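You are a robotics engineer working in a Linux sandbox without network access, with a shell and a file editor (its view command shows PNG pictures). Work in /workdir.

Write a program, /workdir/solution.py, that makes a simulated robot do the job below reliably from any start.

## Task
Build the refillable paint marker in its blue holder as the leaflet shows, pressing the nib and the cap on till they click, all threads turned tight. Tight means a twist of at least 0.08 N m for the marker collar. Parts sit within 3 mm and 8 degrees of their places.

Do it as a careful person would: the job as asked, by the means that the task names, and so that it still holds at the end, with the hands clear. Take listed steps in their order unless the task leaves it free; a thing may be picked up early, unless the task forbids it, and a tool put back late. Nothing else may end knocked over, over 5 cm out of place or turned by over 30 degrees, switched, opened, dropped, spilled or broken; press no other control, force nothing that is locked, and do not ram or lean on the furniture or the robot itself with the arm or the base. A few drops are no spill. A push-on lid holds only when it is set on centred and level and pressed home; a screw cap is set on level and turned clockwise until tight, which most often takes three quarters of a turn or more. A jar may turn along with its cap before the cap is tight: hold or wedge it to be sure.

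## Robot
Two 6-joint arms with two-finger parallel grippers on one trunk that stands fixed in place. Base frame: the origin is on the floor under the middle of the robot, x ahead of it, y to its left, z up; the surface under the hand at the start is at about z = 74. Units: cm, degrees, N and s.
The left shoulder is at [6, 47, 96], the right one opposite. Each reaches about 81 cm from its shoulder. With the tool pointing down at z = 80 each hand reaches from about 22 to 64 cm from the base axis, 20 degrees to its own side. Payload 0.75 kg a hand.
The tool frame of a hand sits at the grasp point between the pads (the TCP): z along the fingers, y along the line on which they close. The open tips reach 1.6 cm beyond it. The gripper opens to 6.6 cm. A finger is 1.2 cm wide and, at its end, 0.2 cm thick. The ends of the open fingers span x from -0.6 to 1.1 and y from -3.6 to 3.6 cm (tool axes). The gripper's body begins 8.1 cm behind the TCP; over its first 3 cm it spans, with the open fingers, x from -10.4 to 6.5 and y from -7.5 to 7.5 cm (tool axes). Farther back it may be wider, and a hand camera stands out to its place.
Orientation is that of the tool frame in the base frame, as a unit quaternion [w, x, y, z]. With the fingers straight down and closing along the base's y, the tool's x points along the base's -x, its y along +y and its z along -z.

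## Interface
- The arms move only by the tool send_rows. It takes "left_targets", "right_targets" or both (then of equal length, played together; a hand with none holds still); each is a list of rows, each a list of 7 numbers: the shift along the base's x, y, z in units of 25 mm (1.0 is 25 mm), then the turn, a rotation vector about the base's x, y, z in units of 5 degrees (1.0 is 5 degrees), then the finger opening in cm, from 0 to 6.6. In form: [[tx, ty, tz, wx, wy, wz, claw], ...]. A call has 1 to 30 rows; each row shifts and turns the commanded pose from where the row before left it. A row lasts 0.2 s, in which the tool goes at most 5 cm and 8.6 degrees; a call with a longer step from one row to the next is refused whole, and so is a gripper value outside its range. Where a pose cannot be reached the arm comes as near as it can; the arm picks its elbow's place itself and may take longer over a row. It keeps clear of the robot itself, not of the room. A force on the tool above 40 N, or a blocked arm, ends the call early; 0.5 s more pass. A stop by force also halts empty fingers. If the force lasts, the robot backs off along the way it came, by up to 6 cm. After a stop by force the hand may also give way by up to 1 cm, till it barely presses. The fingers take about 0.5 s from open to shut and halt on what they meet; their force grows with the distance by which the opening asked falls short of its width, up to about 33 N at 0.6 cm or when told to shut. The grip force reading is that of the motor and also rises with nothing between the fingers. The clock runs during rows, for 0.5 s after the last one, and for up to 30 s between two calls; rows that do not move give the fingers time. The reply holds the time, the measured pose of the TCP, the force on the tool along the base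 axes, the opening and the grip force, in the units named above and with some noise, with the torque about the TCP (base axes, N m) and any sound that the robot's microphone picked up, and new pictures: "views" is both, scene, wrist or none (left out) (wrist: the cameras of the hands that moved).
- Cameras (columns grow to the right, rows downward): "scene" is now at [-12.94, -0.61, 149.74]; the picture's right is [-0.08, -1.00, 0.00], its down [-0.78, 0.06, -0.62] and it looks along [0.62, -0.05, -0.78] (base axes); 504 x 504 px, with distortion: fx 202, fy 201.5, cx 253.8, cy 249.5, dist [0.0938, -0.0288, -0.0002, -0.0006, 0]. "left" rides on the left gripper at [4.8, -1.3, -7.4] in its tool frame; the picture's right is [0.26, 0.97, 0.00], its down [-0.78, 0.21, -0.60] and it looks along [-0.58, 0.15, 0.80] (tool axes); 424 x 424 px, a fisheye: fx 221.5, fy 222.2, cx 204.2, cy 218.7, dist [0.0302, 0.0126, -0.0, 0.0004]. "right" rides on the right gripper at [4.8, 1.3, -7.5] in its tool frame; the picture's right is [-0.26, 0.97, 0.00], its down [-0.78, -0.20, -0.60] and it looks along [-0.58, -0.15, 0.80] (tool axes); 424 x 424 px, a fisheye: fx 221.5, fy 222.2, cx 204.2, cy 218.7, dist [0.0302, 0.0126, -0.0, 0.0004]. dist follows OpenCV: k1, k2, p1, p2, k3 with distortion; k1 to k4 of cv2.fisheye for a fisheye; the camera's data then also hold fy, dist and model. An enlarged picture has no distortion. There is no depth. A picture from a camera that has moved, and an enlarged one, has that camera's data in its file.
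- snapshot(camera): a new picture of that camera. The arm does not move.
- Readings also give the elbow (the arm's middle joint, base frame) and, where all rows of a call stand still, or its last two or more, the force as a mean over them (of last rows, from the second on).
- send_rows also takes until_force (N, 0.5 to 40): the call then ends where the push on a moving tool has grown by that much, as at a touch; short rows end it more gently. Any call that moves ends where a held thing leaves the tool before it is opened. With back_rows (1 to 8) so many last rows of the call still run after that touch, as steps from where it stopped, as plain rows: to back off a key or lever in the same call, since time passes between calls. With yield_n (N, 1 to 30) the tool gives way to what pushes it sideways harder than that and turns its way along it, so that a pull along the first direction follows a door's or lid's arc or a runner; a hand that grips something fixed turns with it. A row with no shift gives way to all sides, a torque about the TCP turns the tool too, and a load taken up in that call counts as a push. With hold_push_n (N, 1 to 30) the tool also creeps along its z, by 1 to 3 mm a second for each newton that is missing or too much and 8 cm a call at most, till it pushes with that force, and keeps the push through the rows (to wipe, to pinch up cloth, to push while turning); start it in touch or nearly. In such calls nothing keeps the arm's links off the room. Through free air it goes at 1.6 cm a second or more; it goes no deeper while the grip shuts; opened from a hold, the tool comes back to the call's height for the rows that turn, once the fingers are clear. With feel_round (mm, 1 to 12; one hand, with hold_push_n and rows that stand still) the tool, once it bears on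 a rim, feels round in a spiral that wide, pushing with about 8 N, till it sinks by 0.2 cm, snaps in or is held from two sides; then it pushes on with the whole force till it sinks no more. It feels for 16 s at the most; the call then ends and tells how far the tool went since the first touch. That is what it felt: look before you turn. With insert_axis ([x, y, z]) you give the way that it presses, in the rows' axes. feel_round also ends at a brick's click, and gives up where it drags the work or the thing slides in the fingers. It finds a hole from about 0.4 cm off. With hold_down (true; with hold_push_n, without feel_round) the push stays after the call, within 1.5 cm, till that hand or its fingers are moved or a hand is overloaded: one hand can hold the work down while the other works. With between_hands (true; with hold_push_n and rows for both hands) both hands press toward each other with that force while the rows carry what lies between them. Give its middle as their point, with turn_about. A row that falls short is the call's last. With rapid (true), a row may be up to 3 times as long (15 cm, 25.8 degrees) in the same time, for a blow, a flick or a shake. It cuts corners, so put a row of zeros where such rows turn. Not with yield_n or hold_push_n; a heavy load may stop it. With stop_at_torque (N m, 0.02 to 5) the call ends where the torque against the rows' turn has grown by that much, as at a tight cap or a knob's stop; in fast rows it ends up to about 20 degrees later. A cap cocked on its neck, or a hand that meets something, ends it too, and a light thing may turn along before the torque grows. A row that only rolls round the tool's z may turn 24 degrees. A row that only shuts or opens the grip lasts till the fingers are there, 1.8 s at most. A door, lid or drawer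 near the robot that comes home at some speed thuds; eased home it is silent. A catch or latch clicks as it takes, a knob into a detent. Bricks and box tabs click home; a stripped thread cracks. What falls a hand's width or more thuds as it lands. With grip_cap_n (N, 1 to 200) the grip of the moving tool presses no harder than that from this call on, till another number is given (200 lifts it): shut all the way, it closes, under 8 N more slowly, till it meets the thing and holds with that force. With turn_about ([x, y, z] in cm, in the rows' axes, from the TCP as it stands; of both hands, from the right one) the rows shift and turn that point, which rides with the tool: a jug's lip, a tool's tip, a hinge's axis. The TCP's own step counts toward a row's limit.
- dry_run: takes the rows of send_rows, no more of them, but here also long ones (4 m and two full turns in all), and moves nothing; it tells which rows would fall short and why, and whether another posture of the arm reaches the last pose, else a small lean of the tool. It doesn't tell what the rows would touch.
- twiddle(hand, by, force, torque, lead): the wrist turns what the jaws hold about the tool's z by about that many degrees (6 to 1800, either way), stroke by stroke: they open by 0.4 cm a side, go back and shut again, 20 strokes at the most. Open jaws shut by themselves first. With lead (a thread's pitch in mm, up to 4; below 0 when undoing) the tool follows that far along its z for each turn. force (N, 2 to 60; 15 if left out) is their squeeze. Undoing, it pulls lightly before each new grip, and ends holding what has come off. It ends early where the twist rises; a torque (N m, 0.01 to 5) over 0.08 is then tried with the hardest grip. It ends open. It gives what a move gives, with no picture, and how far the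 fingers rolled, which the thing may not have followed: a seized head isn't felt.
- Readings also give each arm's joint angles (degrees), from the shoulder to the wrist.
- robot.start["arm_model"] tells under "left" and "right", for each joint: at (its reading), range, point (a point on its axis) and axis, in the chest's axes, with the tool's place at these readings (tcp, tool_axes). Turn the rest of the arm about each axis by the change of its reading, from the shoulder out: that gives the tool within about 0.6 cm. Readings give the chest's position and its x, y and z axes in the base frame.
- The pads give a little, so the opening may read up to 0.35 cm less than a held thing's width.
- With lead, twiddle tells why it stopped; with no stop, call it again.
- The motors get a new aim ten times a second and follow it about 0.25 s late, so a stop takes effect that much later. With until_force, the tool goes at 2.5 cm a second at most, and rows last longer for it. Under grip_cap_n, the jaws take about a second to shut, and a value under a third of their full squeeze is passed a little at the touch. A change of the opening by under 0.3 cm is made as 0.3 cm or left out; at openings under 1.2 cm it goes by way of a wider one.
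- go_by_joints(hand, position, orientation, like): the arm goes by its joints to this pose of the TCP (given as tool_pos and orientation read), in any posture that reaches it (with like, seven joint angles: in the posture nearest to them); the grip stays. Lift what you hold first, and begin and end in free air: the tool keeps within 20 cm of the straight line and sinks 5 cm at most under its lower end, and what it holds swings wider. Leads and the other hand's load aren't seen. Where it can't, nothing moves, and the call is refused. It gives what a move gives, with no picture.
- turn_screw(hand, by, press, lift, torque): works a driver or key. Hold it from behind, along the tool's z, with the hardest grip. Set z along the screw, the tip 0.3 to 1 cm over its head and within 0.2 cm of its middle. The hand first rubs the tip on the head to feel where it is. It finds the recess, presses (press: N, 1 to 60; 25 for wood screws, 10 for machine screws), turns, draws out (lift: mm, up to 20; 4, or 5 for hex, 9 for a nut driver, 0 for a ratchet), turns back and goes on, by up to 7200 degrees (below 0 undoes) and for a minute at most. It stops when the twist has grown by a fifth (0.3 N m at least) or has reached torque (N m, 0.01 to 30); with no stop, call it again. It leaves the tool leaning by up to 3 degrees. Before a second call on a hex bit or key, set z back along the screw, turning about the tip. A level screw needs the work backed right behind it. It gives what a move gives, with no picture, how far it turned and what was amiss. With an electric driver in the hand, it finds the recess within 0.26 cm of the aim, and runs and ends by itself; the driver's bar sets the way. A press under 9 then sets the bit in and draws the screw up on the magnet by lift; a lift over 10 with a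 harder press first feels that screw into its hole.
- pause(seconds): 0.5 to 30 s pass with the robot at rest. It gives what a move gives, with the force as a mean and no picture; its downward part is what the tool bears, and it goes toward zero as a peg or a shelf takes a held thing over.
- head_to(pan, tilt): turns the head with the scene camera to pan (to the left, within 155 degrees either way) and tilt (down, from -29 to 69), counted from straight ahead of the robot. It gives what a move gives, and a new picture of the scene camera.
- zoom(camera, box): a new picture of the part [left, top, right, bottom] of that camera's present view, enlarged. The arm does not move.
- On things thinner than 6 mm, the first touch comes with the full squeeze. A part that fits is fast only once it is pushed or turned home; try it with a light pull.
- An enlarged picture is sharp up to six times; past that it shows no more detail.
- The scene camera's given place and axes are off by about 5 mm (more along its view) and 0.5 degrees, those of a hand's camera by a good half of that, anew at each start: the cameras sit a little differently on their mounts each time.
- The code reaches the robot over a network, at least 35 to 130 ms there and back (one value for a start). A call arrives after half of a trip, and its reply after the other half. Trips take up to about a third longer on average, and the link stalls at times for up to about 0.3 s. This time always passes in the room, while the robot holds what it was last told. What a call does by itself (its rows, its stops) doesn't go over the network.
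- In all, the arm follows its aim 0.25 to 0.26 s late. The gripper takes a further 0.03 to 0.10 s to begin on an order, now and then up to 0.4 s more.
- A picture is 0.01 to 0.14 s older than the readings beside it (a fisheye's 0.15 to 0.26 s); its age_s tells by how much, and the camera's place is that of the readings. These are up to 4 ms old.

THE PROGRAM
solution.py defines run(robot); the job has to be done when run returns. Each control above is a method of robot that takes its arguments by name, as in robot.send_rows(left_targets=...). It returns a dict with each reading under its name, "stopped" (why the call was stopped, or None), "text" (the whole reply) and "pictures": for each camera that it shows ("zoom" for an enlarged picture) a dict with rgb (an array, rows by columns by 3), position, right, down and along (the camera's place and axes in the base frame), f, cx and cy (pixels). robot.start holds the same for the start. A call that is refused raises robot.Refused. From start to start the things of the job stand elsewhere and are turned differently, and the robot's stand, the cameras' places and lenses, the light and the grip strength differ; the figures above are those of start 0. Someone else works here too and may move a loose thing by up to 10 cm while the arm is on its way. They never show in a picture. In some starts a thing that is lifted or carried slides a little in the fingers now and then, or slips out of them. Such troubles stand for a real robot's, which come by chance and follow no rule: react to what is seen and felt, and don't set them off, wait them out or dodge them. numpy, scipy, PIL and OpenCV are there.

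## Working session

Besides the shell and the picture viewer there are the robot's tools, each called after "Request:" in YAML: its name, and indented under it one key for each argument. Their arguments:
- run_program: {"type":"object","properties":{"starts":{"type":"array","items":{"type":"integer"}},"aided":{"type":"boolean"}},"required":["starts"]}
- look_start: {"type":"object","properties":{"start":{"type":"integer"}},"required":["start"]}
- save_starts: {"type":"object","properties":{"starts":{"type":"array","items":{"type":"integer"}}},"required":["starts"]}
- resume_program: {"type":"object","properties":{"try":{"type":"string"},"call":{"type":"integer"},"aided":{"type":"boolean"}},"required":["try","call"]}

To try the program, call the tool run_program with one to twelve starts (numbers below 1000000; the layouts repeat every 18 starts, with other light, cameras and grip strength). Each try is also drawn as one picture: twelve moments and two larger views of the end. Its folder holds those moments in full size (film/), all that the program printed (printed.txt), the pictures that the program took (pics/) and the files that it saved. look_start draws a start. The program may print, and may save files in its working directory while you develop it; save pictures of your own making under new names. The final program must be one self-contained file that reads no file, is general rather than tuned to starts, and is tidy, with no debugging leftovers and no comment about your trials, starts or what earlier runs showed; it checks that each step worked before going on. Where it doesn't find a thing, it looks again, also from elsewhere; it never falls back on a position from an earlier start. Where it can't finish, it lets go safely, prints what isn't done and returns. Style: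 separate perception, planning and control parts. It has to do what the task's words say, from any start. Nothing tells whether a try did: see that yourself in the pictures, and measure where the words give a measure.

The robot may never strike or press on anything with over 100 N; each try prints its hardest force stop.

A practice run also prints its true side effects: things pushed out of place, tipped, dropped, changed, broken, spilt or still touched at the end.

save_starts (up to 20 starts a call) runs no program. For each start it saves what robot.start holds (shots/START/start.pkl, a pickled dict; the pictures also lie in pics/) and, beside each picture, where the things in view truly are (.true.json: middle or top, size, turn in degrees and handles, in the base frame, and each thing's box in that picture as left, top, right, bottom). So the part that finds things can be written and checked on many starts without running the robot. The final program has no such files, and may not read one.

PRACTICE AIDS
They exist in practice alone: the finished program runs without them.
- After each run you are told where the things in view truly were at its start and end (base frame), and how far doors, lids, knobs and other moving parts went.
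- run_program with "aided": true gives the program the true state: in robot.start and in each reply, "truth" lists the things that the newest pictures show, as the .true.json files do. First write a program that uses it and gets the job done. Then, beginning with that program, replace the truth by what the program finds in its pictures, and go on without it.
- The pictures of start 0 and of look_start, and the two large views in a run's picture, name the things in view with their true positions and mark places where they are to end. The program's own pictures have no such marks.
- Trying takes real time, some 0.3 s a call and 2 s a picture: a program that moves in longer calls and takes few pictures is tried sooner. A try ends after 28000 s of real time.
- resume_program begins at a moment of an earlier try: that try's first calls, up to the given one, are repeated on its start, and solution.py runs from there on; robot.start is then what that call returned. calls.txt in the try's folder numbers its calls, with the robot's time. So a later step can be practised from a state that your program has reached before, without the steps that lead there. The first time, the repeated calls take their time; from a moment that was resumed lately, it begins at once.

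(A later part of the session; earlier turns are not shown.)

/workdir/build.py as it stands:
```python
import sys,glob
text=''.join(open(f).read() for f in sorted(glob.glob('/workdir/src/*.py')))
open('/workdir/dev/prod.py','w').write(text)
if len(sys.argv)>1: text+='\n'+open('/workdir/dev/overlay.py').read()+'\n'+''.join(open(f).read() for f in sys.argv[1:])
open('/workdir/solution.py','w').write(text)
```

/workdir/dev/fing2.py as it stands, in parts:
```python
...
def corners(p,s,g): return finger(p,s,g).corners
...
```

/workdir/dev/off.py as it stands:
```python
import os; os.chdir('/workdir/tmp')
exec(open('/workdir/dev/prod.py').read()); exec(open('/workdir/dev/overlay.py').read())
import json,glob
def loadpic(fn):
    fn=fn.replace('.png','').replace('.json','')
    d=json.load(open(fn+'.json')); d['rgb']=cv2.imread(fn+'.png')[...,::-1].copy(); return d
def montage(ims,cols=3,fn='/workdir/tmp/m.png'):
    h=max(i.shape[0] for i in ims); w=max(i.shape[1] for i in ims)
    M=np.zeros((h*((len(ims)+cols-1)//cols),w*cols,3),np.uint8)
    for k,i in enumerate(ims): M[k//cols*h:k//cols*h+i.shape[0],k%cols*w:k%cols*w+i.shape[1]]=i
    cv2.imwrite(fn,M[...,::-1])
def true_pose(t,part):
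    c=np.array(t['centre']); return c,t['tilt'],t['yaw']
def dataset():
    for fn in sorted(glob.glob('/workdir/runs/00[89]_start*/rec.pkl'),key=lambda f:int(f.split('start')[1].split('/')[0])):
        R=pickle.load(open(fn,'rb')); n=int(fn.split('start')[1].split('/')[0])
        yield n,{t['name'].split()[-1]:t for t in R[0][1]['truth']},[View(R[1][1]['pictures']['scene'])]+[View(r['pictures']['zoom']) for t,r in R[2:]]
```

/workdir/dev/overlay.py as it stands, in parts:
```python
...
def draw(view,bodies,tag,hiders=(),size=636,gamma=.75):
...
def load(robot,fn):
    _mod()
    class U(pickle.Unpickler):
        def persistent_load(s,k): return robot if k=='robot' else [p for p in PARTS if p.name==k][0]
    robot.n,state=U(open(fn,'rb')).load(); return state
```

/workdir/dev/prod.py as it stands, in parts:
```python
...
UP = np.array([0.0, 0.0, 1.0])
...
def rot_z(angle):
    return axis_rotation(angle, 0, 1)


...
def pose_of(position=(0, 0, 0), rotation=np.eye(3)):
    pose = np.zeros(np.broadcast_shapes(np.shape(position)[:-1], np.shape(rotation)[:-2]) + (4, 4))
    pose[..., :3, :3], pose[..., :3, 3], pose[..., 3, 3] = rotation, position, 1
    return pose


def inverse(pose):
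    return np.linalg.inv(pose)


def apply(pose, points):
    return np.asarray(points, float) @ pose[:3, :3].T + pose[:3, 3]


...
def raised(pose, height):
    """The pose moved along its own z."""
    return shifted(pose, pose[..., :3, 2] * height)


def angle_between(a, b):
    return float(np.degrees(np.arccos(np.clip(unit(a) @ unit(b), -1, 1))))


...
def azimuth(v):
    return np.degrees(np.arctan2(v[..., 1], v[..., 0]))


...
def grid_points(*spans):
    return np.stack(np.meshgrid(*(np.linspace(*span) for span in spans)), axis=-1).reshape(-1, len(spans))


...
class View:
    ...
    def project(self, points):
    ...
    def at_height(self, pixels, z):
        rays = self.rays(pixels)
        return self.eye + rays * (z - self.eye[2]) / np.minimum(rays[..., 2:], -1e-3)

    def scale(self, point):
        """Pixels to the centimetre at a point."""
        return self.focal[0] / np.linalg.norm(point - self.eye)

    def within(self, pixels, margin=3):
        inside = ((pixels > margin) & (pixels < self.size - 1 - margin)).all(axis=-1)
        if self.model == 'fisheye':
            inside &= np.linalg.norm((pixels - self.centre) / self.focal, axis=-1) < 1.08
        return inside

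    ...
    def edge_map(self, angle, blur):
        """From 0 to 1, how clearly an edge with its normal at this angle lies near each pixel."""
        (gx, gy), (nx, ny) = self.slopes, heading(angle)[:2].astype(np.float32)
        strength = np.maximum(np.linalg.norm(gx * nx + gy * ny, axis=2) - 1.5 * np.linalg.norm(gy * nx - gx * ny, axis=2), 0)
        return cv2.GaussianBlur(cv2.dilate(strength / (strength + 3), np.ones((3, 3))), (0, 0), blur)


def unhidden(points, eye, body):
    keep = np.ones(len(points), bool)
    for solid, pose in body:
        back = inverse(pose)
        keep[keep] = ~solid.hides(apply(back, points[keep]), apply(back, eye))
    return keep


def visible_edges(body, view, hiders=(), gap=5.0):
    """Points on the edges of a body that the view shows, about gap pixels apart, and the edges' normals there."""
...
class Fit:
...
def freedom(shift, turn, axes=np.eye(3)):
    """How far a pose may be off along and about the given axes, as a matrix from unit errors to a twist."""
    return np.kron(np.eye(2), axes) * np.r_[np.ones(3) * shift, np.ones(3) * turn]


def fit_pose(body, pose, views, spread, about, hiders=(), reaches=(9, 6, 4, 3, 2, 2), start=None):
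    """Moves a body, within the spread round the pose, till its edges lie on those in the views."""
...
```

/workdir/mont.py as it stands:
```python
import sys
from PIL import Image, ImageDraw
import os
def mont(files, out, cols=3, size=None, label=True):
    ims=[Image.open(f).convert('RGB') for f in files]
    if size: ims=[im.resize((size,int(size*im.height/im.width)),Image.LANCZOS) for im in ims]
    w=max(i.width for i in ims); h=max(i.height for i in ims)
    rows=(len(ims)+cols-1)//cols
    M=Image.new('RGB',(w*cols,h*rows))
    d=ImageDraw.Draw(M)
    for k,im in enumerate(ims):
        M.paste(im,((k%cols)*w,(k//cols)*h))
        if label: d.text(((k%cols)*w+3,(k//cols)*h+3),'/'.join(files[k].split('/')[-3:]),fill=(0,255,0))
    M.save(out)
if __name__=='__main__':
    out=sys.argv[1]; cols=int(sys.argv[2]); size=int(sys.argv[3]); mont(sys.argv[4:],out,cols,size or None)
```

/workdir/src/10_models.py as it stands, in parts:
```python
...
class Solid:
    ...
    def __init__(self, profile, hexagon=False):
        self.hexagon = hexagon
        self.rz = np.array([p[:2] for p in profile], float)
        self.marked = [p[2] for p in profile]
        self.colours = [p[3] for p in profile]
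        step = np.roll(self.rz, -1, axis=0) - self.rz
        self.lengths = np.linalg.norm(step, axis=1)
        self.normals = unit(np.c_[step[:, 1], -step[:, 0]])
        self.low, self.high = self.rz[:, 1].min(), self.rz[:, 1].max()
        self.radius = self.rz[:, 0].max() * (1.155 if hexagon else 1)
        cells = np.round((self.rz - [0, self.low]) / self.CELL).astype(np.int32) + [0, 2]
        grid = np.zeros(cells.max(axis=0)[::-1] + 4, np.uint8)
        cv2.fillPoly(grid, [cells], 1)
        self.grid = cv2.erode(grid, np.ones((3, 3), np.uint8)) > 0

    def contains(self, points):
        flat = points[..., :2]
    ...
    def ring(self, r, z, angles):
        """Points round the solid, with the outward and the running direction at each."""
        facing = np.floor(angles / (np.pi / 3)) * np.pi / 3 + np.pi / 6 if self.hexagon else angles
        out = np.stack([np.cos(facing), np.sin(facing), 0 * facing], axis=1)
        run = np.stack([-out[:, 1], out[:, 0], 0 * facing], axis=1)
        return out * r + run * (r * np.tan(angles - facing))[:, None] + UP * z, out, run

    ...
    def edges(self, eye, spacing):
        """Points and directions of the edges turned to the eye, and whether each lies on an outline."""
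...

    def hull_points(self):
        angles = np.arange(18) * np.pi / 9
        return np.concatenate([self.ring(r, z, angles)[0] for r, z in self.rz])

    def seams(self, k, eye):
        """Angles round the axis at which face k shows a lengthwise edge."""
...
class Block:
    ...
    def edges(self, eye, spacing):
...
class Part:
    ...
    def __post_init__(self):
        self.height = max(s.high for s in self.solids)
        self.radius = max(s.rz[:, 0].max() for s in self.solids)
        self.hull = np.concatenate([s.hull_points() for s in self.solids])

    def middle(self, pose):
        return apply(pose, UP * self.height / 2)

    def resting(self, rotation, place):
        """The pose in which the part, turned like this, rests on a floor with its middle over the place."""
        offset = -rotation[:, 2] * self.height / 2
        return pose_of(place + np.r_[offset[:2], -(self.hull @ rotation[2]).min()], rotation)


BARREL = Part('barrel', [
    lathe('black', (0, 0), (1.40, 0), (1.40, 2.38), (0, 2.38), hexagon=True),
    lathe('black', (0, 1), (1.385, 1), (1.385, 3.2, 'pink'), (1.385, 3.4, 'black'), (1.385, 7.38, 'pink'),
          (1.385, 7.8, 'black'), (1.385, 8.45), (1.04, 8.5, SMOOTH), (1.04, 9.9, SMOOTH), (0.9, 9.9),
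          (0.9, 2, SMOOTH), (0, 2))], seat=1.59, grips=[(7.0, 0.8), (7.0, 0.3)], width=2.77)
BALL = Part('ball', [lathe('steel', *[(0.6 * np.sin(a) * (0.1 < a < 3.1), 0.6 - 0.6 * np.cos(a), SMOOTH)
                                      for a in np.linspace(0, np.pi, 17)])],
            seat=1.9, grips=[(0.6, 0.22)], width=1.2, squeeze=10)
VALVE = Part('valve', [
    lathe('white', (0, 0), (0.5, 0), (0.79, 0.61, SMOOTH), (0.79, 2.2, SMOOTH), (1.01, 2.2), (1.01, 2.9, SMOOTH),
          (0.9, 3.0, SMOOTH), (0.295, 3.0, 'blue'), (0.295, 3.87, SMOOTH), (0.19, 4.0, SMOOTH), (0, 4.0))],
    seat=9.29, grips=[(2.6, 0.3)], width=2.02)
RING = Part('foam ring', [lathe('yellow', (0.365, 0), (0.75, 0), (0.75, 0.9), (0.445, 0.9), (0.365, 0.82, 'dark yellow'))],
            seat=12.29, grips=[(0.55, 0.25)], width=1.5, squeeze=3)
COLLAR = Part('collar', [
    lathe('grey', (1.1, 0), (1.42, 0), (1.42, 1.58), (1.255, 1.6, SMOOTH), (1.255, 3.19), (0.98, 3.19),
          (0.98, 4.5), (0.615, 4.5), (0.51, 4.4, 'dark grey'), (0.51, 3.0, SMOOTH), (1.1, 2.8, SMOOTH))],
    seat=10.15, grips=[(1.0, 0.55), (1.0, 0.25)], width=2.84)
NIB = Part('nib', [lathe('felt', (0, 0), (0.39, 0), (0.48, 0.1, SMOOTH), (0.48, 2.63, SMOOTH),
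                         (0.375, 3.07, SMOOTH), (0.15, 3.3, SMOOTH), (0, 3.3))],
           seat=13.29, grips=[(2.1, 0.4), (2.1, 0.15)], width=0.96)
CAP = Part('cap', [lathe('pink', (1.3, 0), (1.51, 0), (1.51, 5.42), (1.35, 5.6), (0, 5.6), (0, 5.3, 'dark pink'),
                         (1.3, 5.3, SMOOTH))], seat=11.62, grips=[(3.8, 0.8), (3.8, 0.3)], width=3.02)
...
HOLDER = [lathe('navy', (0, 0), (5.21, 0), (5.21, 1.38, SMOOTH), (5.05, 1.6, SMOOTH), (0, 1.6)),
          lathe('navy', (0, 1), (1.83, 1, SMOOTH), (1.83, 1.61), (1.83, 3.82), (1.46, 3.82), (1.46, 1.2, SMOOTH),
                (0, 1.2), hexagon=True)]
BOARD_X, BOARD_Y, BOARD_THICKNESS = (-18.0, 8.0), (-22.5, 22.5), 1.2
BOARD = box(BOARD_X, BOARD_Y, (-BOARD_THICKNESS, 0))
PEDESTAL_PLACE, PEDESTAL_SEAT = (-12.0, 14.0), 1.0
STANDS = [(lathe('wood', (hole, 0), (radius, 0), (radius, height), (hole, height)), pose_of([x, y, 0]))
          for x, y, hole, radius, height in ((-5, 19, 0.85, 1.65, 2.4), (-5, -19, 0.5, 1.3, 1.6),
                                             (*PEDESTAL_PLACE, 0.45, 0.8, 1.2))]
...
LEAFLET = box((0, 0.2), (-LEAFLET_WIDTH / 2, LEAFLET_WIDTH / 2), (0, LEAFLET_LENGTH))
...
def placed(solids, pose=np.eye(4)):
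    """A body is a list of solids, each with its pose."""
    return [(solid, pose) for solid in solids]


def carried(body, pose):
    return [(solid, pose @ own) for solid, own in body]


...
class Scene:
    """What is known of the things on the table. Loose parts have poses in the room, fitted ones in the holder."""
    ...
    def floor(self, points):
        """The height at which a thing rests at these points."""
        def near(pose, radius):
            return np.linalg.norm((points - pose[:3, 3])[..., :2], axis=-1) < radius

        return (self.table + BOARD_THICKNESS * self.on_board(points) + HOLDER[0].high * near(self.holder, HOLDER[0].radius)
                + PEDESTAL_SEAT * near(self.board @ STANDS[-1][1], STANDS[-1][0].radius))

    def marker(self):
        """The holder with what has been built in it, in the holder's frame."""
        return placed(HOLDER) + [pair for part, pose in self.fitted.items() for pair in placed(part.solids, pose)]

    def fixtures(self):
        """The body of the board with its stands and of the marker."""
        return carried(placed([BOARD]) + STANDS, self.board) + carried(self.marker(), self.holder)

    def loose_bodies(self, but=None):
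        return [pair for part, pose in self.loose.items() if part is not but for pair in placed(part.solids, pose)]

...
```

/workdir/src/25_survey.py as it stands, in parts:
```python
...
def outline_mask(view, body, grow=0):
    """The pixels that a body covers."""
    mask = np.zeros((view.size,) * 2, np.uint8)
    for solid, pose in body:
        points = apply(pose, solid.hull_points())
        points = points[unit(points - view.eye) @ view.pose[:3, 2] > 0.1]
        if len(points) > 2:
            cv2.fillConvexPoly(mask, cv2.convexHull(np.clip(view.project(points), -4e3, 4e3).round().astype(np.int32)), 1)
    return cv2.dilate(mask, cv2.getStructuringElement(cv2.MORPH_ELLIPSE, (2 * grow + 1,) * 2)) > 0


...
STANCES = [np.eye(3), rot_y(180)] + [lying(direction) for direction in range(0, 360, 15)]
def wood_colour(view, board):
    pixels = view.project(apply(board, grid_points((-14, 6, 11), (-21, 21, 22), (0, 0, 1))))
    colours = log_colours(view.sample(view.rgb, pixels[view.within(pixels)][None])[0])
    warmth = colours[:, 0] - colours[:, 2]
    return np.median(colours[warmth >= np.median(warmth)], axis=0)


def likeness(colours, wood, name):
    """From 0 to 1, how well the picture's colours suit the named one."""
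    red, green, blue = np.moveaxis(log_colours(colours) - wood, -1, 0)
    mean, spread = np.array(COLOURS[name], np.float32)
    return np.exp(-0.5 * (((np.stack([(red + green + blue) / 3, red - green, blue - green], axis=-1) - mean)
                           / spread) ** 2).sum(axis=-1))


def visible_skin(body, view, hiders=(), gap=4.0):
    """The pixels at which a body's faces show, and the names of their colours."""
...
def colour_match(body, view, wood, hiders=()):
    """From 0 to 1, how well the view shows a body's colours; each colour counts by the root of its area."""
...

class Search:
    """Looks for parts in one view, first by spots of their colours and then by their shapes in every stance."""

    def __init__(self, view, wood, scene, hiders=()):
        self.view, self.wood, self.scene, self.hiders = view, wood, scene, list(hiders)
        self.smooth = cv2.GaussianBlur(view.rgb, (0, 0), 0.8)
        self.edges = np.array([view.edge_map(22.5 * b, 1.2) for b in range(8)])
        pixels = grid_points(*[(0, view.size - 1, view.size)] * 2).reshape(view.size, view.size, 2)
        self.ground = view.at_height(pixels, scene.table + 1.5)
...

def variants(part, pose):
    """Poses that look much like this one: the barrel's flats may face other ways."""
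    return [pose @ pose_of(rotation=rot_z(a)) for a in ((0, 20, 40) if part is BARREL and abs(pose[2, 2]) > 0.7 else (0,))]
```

View /workdir/tmp/m.png

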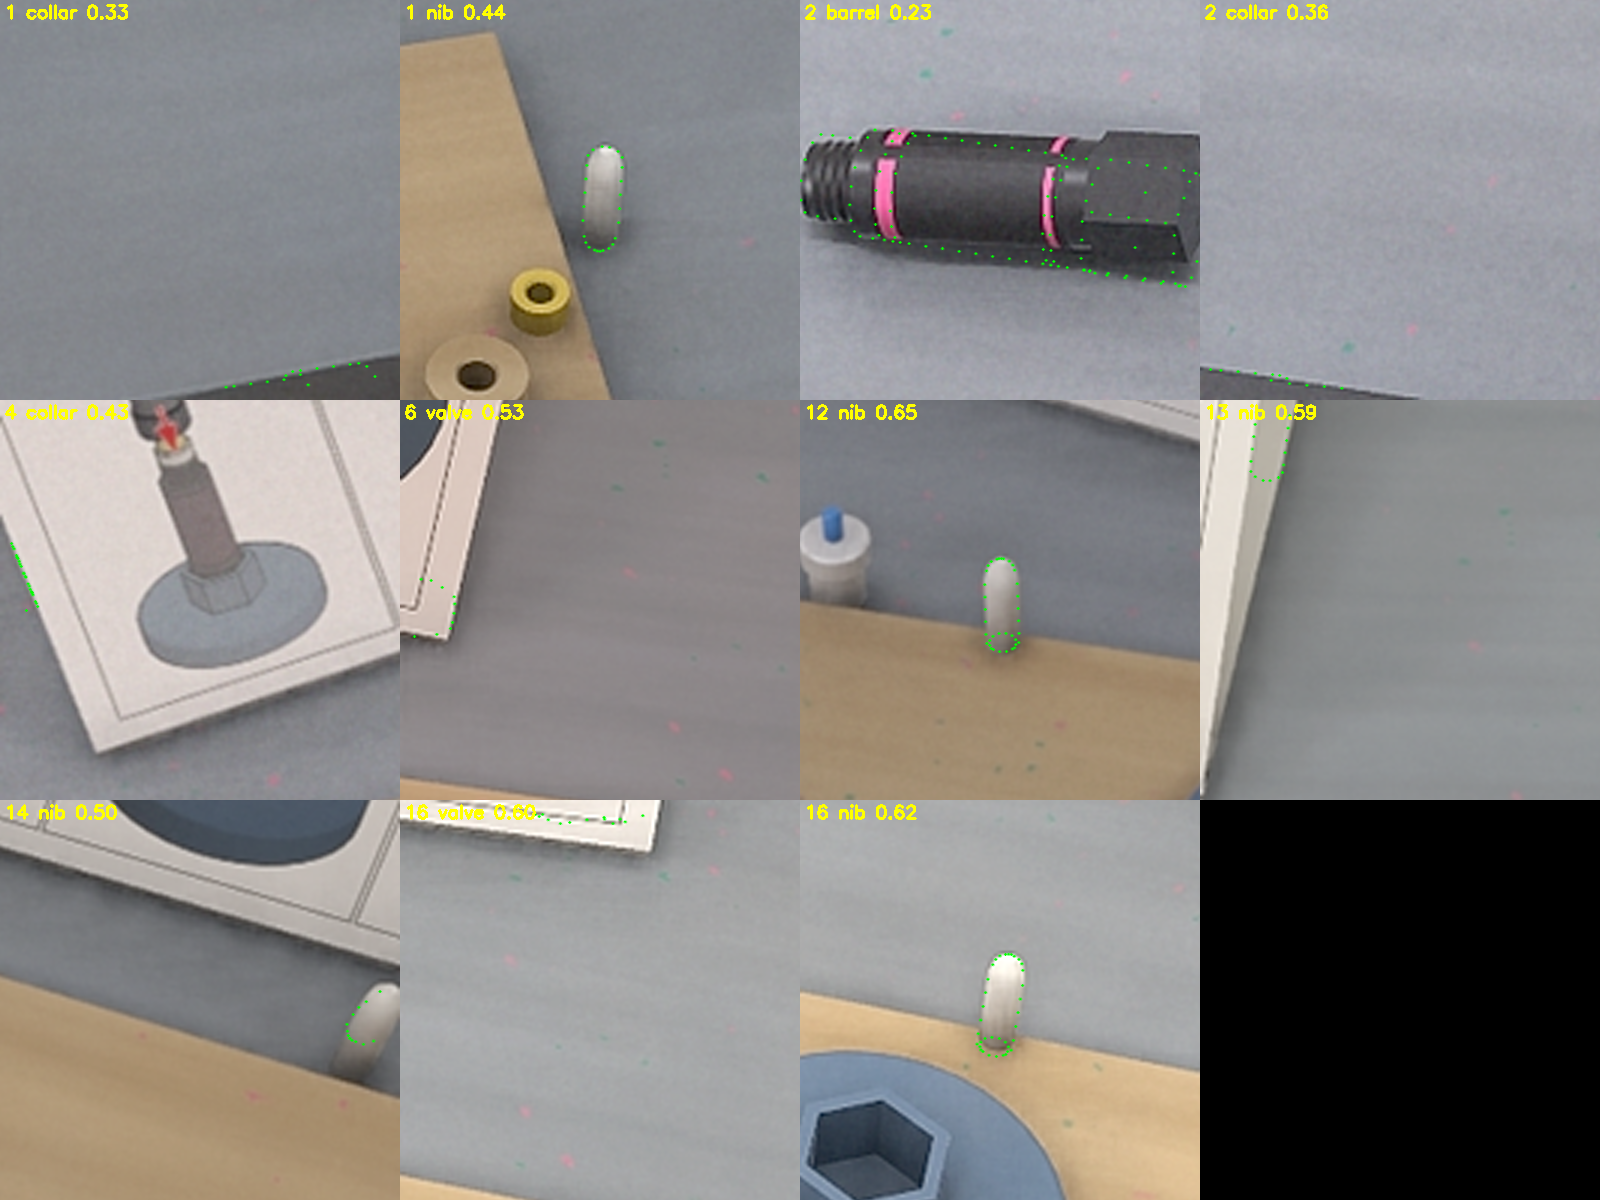

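```bash
cd /workdir; python3 - <<'E'
s=open('src/25_survey.py').read()
a=s.index("class Search:")
s=s[:a]+'''def variants(part, pose):
    """Poses that look much like this one: the barrel's flats may face other ways."""
    return [pose @ pose_of(rotation=rot_z(a)) for a in ((0, 20, 40) if part is BARREL and abs(pose[2, 2]) > 0.7 else (0,))]


def rest_on_ray(scene, part, rotation, view, pixel):
    """The pose in which the part, turned like this, rests with its middle seen at this pixel."""
    above = part.middle(part.resting(rotation, np.zeros(3)))[2]
    levels = scene.table + np.array([0, BOARD_THICKNESS, BOARD_THICKNESS + PEDESTAL_SEAT, BOARD_THICKNESS + HOLDER[0].high])
    places = np.array([view.at_height(pixel, level + above) - UP * above for level in levels])
    return part.resting(rotation, places[np.argmin(np.abs(scene.floor(places) - levels) - 1e-3 * levels)])


class Search:
    """Looks for parts in one view, first by spots of their colours and then by their shapes in every stance."""

    def __init__(self, view, wood, scene, hiders=()):
        self.view, self.wood, self.scene = view, wood, scene
        self.smooth = cv2.GaussianBlur(view.rgb, (0, 0), 0.8)
        self.likes = {}
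        self.edges = np.array([view.edge_map(22.5 * b, 1.2) for b in range(8)])
        pixels = grid_points(*[(0, view.size - 1, view.size)] * 2).reshape(view.size, view.size, 2)
        x, y, _ = np.moveaxis(apply(inverse(scene.board), view.at_height(pixels, scene.table + 1.5)), -1, 0)
        leaflet = placed([LEAFLET], scene.leaflet) if scene.leaflet is not None else []
        free = (x > -30) & (x < 25) & (np.abs(y) < 45) & view.within(pixels) \\
            & ~outline_mask(view, list(hiders) + leaflet + carried(scene.marker(), scene.holder), 2)
        board = outline_mask(view, placed([BOARD], scene.board)).astype(np.uint8)
        rim = cv2.morphologyEx(board, cv2.MORPH_GRADIENT, np.ones((7, 7))) > 0
        self.busy = cv2.dilate(self.edges.max(axis=0) ** 2 * ~rim * free, np.ones((5, 5)))

    def colour_maps(self, part):
        """For each of the part's colours, where it shows outside the other parts."""
        free = ~outline_mask(self.view, self.scene.loose_bodies(part), 1)
        names = {name for solid in part.solids for name in solid.colours}
        self.likes.update({name: likeness(self.smooth, self.wood, name) for name in names - set(self.likes)})
        return {name: self.likes[name] * free for name in names}

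    def spots(self, part):
        """Pixels round which the part's colours are thickest, each with its weight."""
        evidence = np.max(list(self.colour_maps(part).values()), axis=0) * self.busy
        below = self.view.at_height(self.view.centre, self.scene.table)
        radius = (part.radius * part.height) ** 0.5 * self.view.focal[0] / min(np.linalg.norm(below - self.view.eye),
                                                                               1.5 * (self.view.eye - below)[2])
        evidence = cv2.GaussianBlur(evidence.astype(np.float32), (0, 0), min(0.6 * radius, 30), borderType=cv2.BORDER_CONSTANT)
        peaks = np.argwhere((evidence == cv2.dilate(evidence, np.ones((9, 9)))) & (evidence > 0.02))
        return [(evidence[y, x], np.array([x, y], float)) for y, x in peaks]

    def slide(self, part, rotation, pixel, likes):
        """The best place near a pixel for the part in one stance, with a rough score."""
        view, pose = self.view, rest_on_ray(self.scene, part, rotation, self.view, pixel)
        body, gap = placed(part.solids, pose), max(0.09 * part.height * view.scale(pose[:3, 3]), 3)
        points, normals = visible_edges(body, view, gap=0.7 * gap)
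        skin, names = visible_skin(body, view, gap=gap)
        if len(points) < 8 or len(skin) < 3:
            return 0.0, pose
        reach = min(0.3 * part.height + 0.4, 2.5) * view.scale(pose[:3, 3])
        shifts = grid_points(*[(-reach, reach, int(min(1.3 * reach, 50)) + 1)] * 2)

        def mean_of(maps, layers, pixels):
            x, y = np.clip((pixels + shifts[:, None]).round().astype(int), 0, view.size - 1).transpose(2, 0, 1)
            return maps[layers, y, x].mean(axis=1)

        score = mean_of(self.edges, np.round(azimuth(normals) / 22.5).astype(int) % 8, view.project(points)) \\
            * (0.2 + mean_of(likes[1], [likes[0].index(name) for name in names], skin))
        return score.max(), rest_on_ray(self.scene, part, rotation, view, pixel + shifts[score.argmax()])

    def examine(self, part, pixel):
        """The likeliest pose of a part near a pixel."""
        maps = self.colour_maps(part)
        likes = list(maps), np.array(list(maps.values()))
        rough = [self.slide(part, rotation, pixel, likes) for rotation in STANCES[:1 if part is BALL else None]]
        best = sorted(rough[1:], key=lambda r: -r[0])[:4] + rough[:1]
        return max((self.confirm(part, start) for _, pose in best for start in variants(part, pose)), key=lambda f: f.match)

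    def confirm(self, part, pose):
        """Fits a part near a pose. The match tells of its edges, its colours, how much of it shows and how it stands."""
        hiders = self.scene.fixtures() + self.scene.loose_bodies(part)
        fit = fit_pose(placed(part.solids), pose, [self.view], freedom([0.3, 0.3, 0.05], [2, 2, 8]),
                       part.middle(pose), hiders, reaches=(5, 4, 3, 2, 2))
        hull = apply(fit.pose, part.hull)
        shown = np.mean(self.view.within(self.view.project(hull)) & unhidden(hull + UP * 0.1, self.view.eye, hiders))
        fit.match *= colour_match(placed(part.solids, fit.pose), self.view, self.wood, hiders) * min(1.15 * shown, 1) \\
            * (1 if fit.pose[2, 2] > 0.7 else 0.8)
        return fit


def find_part(part, searches, expected=None):
    """A part's pose, or None. It is first looked for where it is expected."""
    best = Fit(None, 0.17)
    for search in searches if expected is not None else ():
        if search.view.within(search.view.project(part.middle(expected))):
            best = max(best, search.confirm(part, expected), key=lambda f: f.match)
    spots = sorted(((weight, search, pixel) for search in searches for weight, pixel in search.spots(part)),
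                   key=lambda spot: -spot[0]) if best.match < 0.33 else []
    for _, search, pixel in spots[:7]:
        best = max(best, search.examine(part, pixel), key=lambda f: f.match)
        if best.match > 0.4:
            break
    return best
'''
open('src/25_survey.py','w').write(s)
s=open('src/10_models.py').read()
s=s.replace("""        self.grid = cv2.erode(grid, np.ones((3, 3), np.uint8)) > 0
""","""        self.grid = cv2.erode(grid, np.ones((3, 3), np.uint8)) > 0
        self.hull = np.concatenate([self.ring(r, z, np.arange(18) * np.pi / 9)[0] for r, z in self.rz])
""")
s=s.replace("""    def hull_points(self):
        angles = np.arange(18) * np.pi / 9
        return np.concatenate([self.ring(r, z, angles)[0] for r, z in self.rz])

""","")
s=s.replace("""
    def hull_points(self):
        return np.concatenate([np.linspace(*self.corners[ends], 8) for ends, _, _ in self.creases])
""","""        self.hull = np.concatenate([np.linspace(*self.corners[ends], 8) for ends, _, _ in self.creases])
""")
s=s.replace("s.hull_points()","s.hull")
open('src/10_models.py','w').write(s)
s=open('src/25_survey.py').read().replace("solid.hull_points()","solid.hull"); open('src/25_survey.py','w').write(s)
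E
cat > tmp/d.py <<'E'
exec(open('/workdir/dev/off.py').read())
B={b[0]:b[1:] for b in pickle.load(open('boards.pkl','rb'))}
P=pickle.load(open('poses.pkl','rb'))
only=[int(a) for a in sys.argv[1:]]
for n,T,V in dataset():
    if only and n not in only: continue
    H,fix,L=B[n]; t0=time.time()
    for v in V: v.pose=fix@v.pose
    S=Scene(H,H,L); wood=wood_colour(V[0],H); ss=[Search(v,wood,S) for v in V[1:]]; line=f'{n:2d}'
    for p in (CAP,BARREL,RING,VALVE,COLLAR,NIB,BALL):
        f=find_part(p,ss,H@raised(STANDS[-1][1],PEDESTAL_SEAT) if p is BALL else None)
        if f.pose is None: line+=f' | {p.name[:4]} none'; continue
        S.loose[p]=f.pose
        tr=P.get((n,p.name),f.pose)
        line+=f' | {p.name[:4]} {f.match:.2f} {np.linalg.norm(p.middle(tr)-p.middle(f.pose)):.1f} {angle_between(tr[:3,2],f.pose[:3,2]):3.0f}'
    print(line,round(time.time()-t0),flush=True)
E
python3 build.py dev/e3.py; export OMP_NUM_THREADS=1 OPENBLAS_NUM_THREADS=1; (python3 tmp/d.py 0 1 2 3 4 5 6 7 8 > tmp/o1.txt 2>&1 &  python3 tmp/d.py 9 11 12 13 14 15 16 17 > tmp/o2.txt 2>&1; wait); cat tmp/o1.txt tmp/o2.txt
```

```text
 0 | cap 0.66 0.0   0 | barr 0.43 0.0   0 | foam 0.43 0.0   0 | valv 0.69 0.0   0 | coll 0.54 0.0   0 | nib 0.52 0.0   0 | ball 0.36 0.0   0 4
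 1 | cap 0.74 0.0   0 | barr 0.44 0.0   0 | foam 0.45 0.0   0 | valv 0.72 0.0   0 | coll none | nib 0.43 0.0   0 | ball 0.33 0.0   0 7
 2 | cap 0.46 0.0   0 | barr none | foam 0.49 0.0   0 | valv 0.63 0.0   1 | coll 0.27 0.0   0 | nib 0.48 0.0   0 | ball 0.28 0.4   0 11
 3 | cap 0.68 0.0   0 | barr 0.45 0.0   0 | foam 0.48 0.0   0 | valv 0.45 1.7   0 | coll 0.52 0.0   0 | nib 0.47 0.0   0 | ball 0.23 0.4   0 4
 4 | cap 0.73 0.0   0 | barr 0.39 0.0   0 | foam 0.47 0.0   0 | valv 0.62 0.0   0 | coll 0.22 0.0   1 | nib 0.50 0.0   0 | ball 0.19 0.5   0 11
 5 | cap 0.70 0.0   0 | barr 0.45 0.0   0 | foam 0.57 0.0   0 | valv 0.71 0.0   0 | coll 0.55 0.0   0 | nib 0.62 0.0   0 | ball 0.25 0.0   0 5
 6 | cap 0.71 0.0   0 | barr 0.42 0.0   0 | foam 0.47 0.0   0 | valv 0.58 0.0   0 | coll 0.55 0.0   0 | nib 0.44 0.0   0 | ball 0.43 0.0   0 4
 7 | cap 0.69 0.0   1 | barr 0.37 0.0   0 | foam 0.49 0.0 180 | valv 0.61 0.0   1 | coll 0.48 0.0   0 | nib 0.57 0.0   1 | ball 0.32 0.4   0 7
 8 | cap 0.70 0.0   0 | barr 0.48 0.0   0 | foam 0.53 0.0 180 | valv 0.67 0.0   0 | coll 0.25 0.0   1 | nib 0.42 0.0   0 | ball 0.33 0.3   0 6
 9 | cap 0.42 0.0   0 | barr 0.40 0.0   0 | foam 0.50 0.0   0 | valv 0.38 0.0   1 | coll 0.51 0.0   0 | nib 0.52 0.0   0 | ball 0.21 0.2   0 7
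11 | cap 0.50 0.0 179 | barr 0.37 0.0   0 | foam 0.44 0.0   0 | valv 0.59 0.0   0 | coll 0.56 0.0   0 | nib 0.40 0.0   0 | ball 0.23 0.4   0 9
12 | cap 0.62 0.0   0 | barr 0.46 0.0   0 | foam 0.51 0.4   0 | valv 0.41 1.7   0 | coll 0.50 0.0   0 | nib 0.57 0.0   0 | ball none 4
13 | cap 0.48 0.0 180 | barr 0.44 0.0   0 | foam 0.50 0.0   0 | valv 0.62 0.0   0 | coll 0.61 0.0   0 | nib 0.58 0.0   0 | ball 0.22 0.2   0 4
14 | cap 0.66 0.0   0 | barr 0.24 0.3   6 | foam 0.42 0.0   0 | valv 0.62 0.0   0 | coll 0.50 0.0   0 | nib 0.37 0.0   0 | ball 0.23 0.1   0 10
15 | cap 0.75 0.0   0 | barr 0.44 0.0   0 | foam 0.50 0.0   0 | valv 0.32 0.0   1 | coll 0.54 0.0   0 | nib 0.57 0.0   0 | ball 0.31 0.4   0 6
16 | cap 0.46 0.1 178 | barr 0.41 0.0   0 | foam 0.52 0.0   0 | valv 0.65 0.0   0 | coll 0.57 0.0   0 | nib 0.55 0.0   0 | ball 0.30 0.0   0 4
17 | cap 0.73 0.0   0 | barr 0.46 0.0   0 | foam 0.49 0.0   0 | valv 0.50 0.0   0 | coll 0.52 0.0   0 | nib 0.51 0.0   0 | ball 0.24 0.0   0 4
```

```bash
cd /workdir; cat > tmp/e.py <<'E'
exec(open('/workdir/dev/off.py').read())
B={b[0]:b[1:] for b in pickle.load(open('boards.pkl','rb'))}
P=pickle.load(open('poses.pkl','rb'))
want={1:['collar'],2:['collar','barrel'],4:['collar','ball'],12:['ball'],14:['barrel'],9:['ball']}
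ims=[]
for n,T,V in dataset():
    if n not in want: continue
    H,fix,L=B[n]; t0=time.time()
    for v in V: v.pose=fix@v.pose
    S=Scene(H,H,L); wood=wood_colour(V[0],H); ss=[Search(v,wood,S) for v in V[1:]]; line=f'{n:2d}'
    for p in (CAP,BARREL,RING,VALVE,COLLAR,NIB,BALL):
        if p.name not in want[n]: S.loose[p]=P[n,p.name]; continue
        c=p.middle(P[n,p.name]); s=min(ss,key=lambda s:np.abs(s.view.project(c)-252).max())
        spots=sorted(((w,q,u) for q in ss for w,u in q.spots(p)),key=lambda x:-x[0])
        print(n,p.name,[(round(float(w),2),round(float(np.linalg.norm(q.view.project(c)-u)/13),1)) for w,q,u in spots[:10]])
        f=s.confirm(p,P[n,p.name]); S.loose[p]=f.pose; print('   ',f.match,colour_match(placed(p.solids,f.pose),s.view,wood))
        im=draw(s.view,[placed(p.solids,f.pose)],None,size=1512); u=np.clip(s.view.project(p.middle(f.pose))*3,250,1262).astype(int)
        im=im[u[1]-200:u[1]+200,u[0]-250:u[0]+250].copy(); cv2.putText(im,f'{n} {p.name} {f.match:.2f}',(4,18),0,.6,(255,255,0),2); ims.append(im)
montage(ims,3)
E
python3 tmp/e.py
```

```text
1 collar [(0.17, 2.2), (0.17, 2.2), (0.14, 12.8), (0.1, 19.4), (0.09, 36.7), (0.08, 38.6), (0.08, 32.1), (0.08, 39.4), (0.08, 34.2), (0.07, 22.8)]
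    0.33324399373136493 0.37781474640132
2 barrel [(0.23, 0.3), (0.06, 37.8), (0.04, 35.7), (0.04, 23.8), (0.04, 17.0), (0.04, 47.5), (0.02, 44.4), (0.02, 57.4)]
    0.16911697957826452 0.5772743052911913
2 collar [(0.3, 0.2), (0.23, 25.7), (0.18, 8.9), (0.18, 9.0), (0.17, 40.5), (0.16, 33.6), (0.16, 20.5), (0.14, 15.7), (0.14, 31.9), (0.14, 14.5)]
    0.2645882906978226 0.5241859978209296
4 collar [(0.25, 1.0), (0.16, 22.8), (0.12, 24.2), (0.11, 40.5), (0.11, 41.4), (0.11, 32.9), (0.1, 25.9), (0.1, 47.9), (0.1, 15.2), (0.09, 15.0)]
    0.2147124706798361 0.474364760804289
4 ball [(0.33, 0.5), (0.32, 0.5), (0.21, 55.9), (0.21, 54.5), (0.21, 8.5), (0.21, 17.9), (0.21, 7.1), (0.2, 8.0), (0.2, 19.4), (0.2, 14.6)]
    0.09623252352078755 0.28869757056236267
9 ball [(0.32, 0.1), (0.31, 0.2), (0.2, 8.3), (0.17, 11.1), (0.17, 7.3), (0.17, 7.8), (0.17, 37.0), (0.17, 23.5), (0.17, 19.7), (0.17, 17.1)]
    0.21262725194295248 0.5103054046630859
12 ball [(0.31, 0.2), (0.31, 0.3), (0.29, 32.0), (0.27, 32.3), (0.2, 7.5), (0.19, 18.4), (0.18, 10.0), (0.18, 7.4), (0.18, 12.7), (0.18, 16.7)]
    0.07250172893206278 0.4350103735923767
14 barrel [(0.19, 0.4), (0.06, 54.4), (0.05, 54.3), (0.03, 13.9), (0.03, 9.1), (0.03, 24.4), (0.03, 52.2)]
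    0.34003650408481295 0.7100762291182859
```

View /workdir/tmp/m.png

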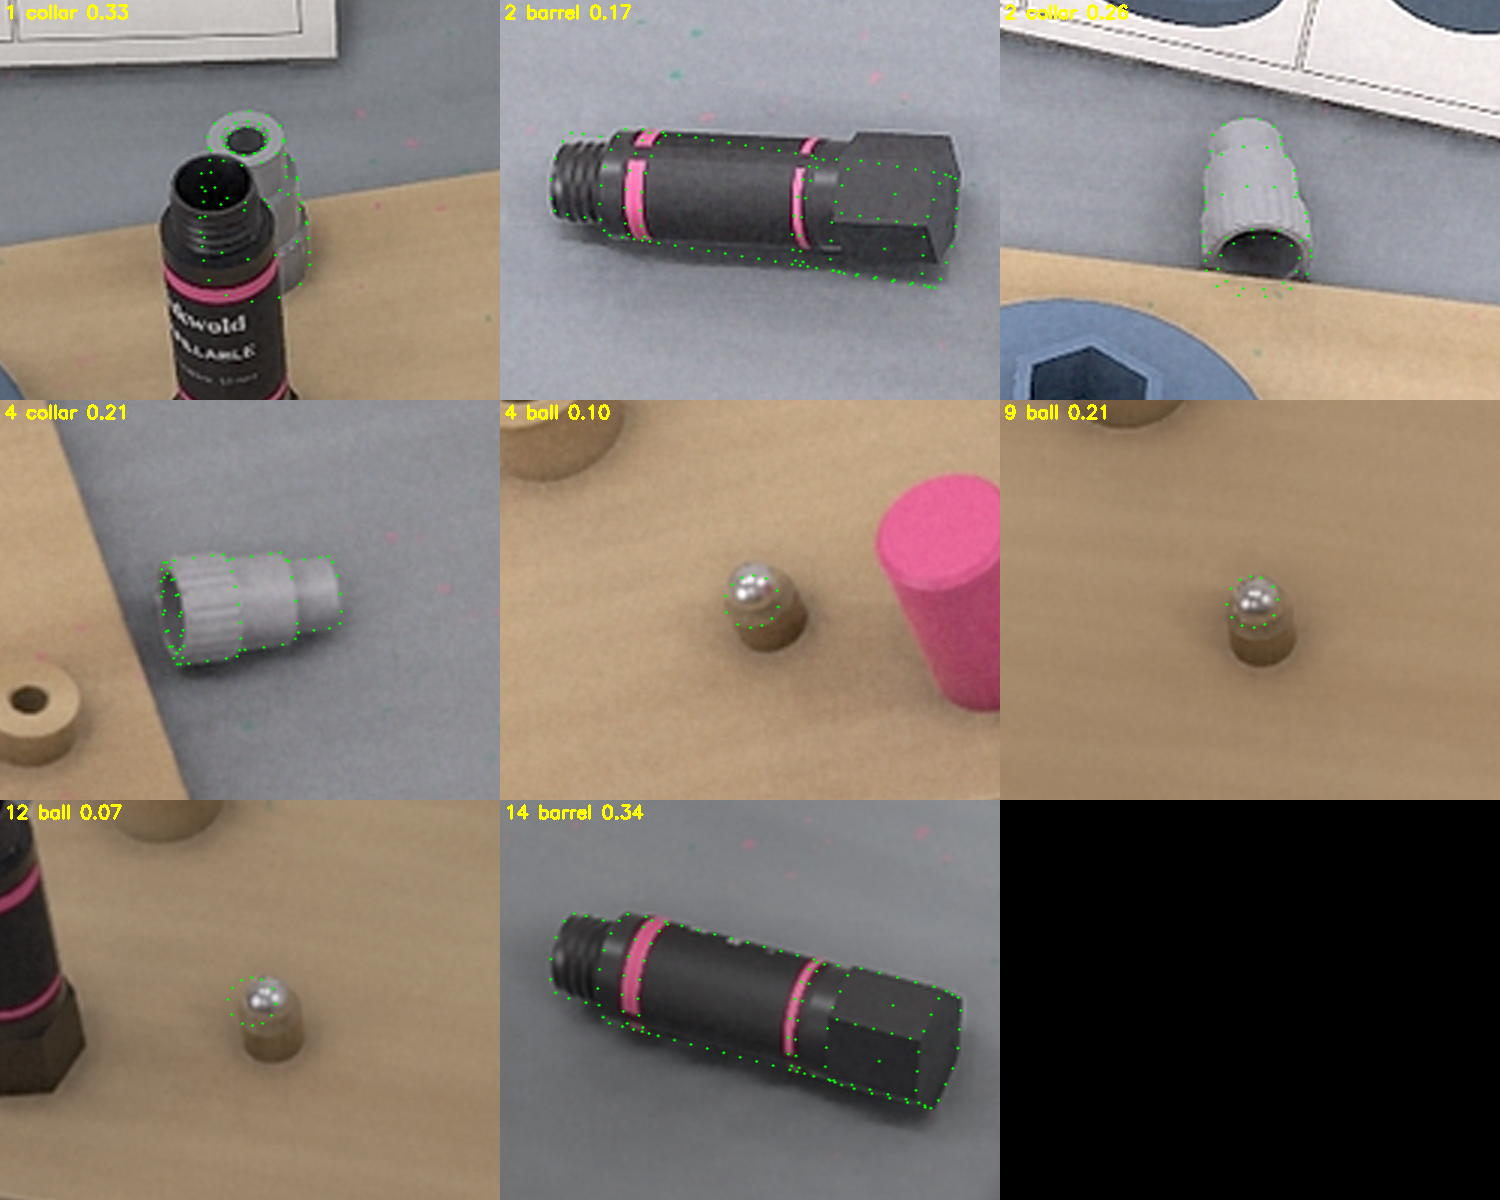

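```bash
cd /workdir; ls runs/015_start7/*.jpg runs/018_start7/*.jpg | tr '\n' ' '; grep -E "^(refine|held|marker)" runs/015_start7/log.txt | cut -c1-150; python3 mont.py tmp/m.png 4 400 $(ls runs/015_start7/d*refine*.jpg runs/015_start7/d*held*.jpg runs/018_start7/d*refine*.jpg runs/018_start7/d*held*.jpg | head -12)
```

```text
runs/015_start7/d001_refine_barrel.jpg runs/015_start7/d002_held_barrel.jpg runs/015_start7/d003_held_barrel.jpg runs/015_start7/d004_marker.jpg runs/015_start7/d005_down_barrel.jpg runs/015_start7/d006_end_barrel.jpg runs/015_start7/d007_refine_ball.jpg runs/015_start7/d008_held_ball.jpg runs/015_start7/d009_held_ball.jpg runs/015_start7/d010_marker.jpg runs/015_start7/d011_down_ball.jpg runs/015_start7/d012_end_ball.jpg runs/015_start7/d013_bore.jpg runs/015_start7/d014_refine_valve.jpg runs/015_start7/d015_held_valve.jpg runs/015_start7/d016_held_valve.jpg runs/015_start7/d017_marker.jpg runs/015_start7/d018_down_valve.jpg runs/015_start7/d019_end_valve.jpg runs/015_start7/d020_refine_foam_ring.jpg runs/015_start7/d021_held_foam_ring.jpg runs/015_start7/d022_held_foam_ring.jpg runs/015_start7/d023_marker.jpg runs/015_start7/d024_down_foam_ring.jpg runs/015_start7/d025_end_foam_ring.jpg runs/015_start7/d026_refine_collar.jpg runs/015_start7/d027_held_collar.jpg runs/015_start7/d028_held_collar.jpg runs/015_start7/d029_marker.jpg runs/015_start7/d030_down_collar.jpg runs/018_start7/d001_refine_nib.jpg runs/018_start7/d002_held_nib.jpg runs/018_start7/d003_held_nib.jpg runs/018_start7/d004_marker.jpg runs/018_start7/d005_down_nib.jpg runs/018_start7/d006_end_nib.jpg runs/018_start7/d007_refine_cap.jpg runs/018_start7/d008_held_cap.jpg runs/018_start7/d009_held_cap.jpg runs/018_start7/d010_marker.jpg runs/018_start7/d011_down_cap.jpg runs/018_start7/d012_end_cap.jpg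 refine barrel 0.75 [-0.05  0.08  0.12 -0.06 -0.21 -0.  ] [0.01 0.01 0.05 0.1  0.1  0.6 ]
held barrel 0.72 [-0.03  0.03 -0.1  -0.17 -0.31  0.13] [0.01 0.02 0.02 0.13 0.12 0.64]
held barrel 0.735 [-0.05  0.01 -0.   -0.14 -0.37 -0.2 ] [0.01 0.02 0.02 0.21 0.16 1.06]
marker 0.785 [ 0.    0.04  0.1  -0.12 -0.19  0.  ] [0.01 0.01 0.02 0.17 0.17 0.29]
held truth ([39.6, 7.3, 81.8], -90.0, 2)
refine ball 0.959 [ 0.13  0.18  0.08 -0.    0.   -0.  ] [ 0.    0.02  0.03  0.3   0.3  10.  ]
held ball 0.852 [ 0.12  0.02 -0.11 -0.04 -0.37  0.12] [0.   0.02 0.02 2.5  1.45 2.73]
held ball 0.611 [-0.04  0.01  0.08  0.01  0.38 -0.04] [0.05 0.04 0.06 3.78 3.28 2.85]
marker 0.637 [-0.01  0.06  0.08 -0.03 -0.13 -0.01] [0.01 0.01 0.03 0.07 0.07 0.28]
held truth ([39.4, 7.6, 87.2], 150.0, 19)
refine valve 0.96 [ 0.06  0.22  0.13 -0.19 -0.09  0.  ] [0.   0.01 0.02 0.14 0.11 9.94]
held valve 0.87 [-0.03 -0.06 -0.05  0.72 -0.23 -2.32] [0.   0.02 0.01 0.22 0.1  2.18]
held valve 0.907 [ 0.01  0.    0.01  0.02  0.35 -0.07] [0.02 0.02 0.03 0.25 0.28 2.17]
marker 0.676 [-0.03  0.02  0.05 -0.1  -0.09 -0.01] [0.01 0.01 0.03 0.08 0.09 0.29]
held truth ([39.7, 7.2, 86.5], 146.0, 1)
refine foam ring 0.851 [ 0.04 -0.02  0.24 -0.11 -0.25 -0.  ] [0.01 0.   0.02 0.21 0.21 9.93]
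held foam ring 0.085 [-0.12 -0.04  0.17  0.   -2.81 -0.01] [0.06 0.01 0.05 0.8  1.1  2.53]
held foam ring 0.259 [ -0.07   0.03  -0.12  -0.06 -11.04   0.07] [0.04 0.03 0.04 0.95 1.08 2.87]
marker 0.643 [-0.05  0.02  0.07 -0.03 -0.35  0.01] [0.01 0.01 0.03 0.06 0.07 0.29]
held truth ([39.6, 7.4, 88.1], -26.0, 14)
refine collar 0.746 [ 0.03  0.14  0.09 -0.03 -0.03  0.  ] [ 0.01  0.01  0.02  0.16  0.13 10.  ]
held collar 0.381 [-0.14  0.01  0.03  0.48 -2.88 -1.37] [0.01 0.01 0.02 0.31 0.22 2.31]
held collar 0.451 [ 0.01  0.03  0.   -0.09  0.13  0.25] [0.02 0.01 0.02 0.37 0.35 2.32]
marker 0.752 [-0.04  0.    0.06  0.03 -0.22 -0.  ] [0.02 0.02 0.04 0.08 0.09 0.29]
```

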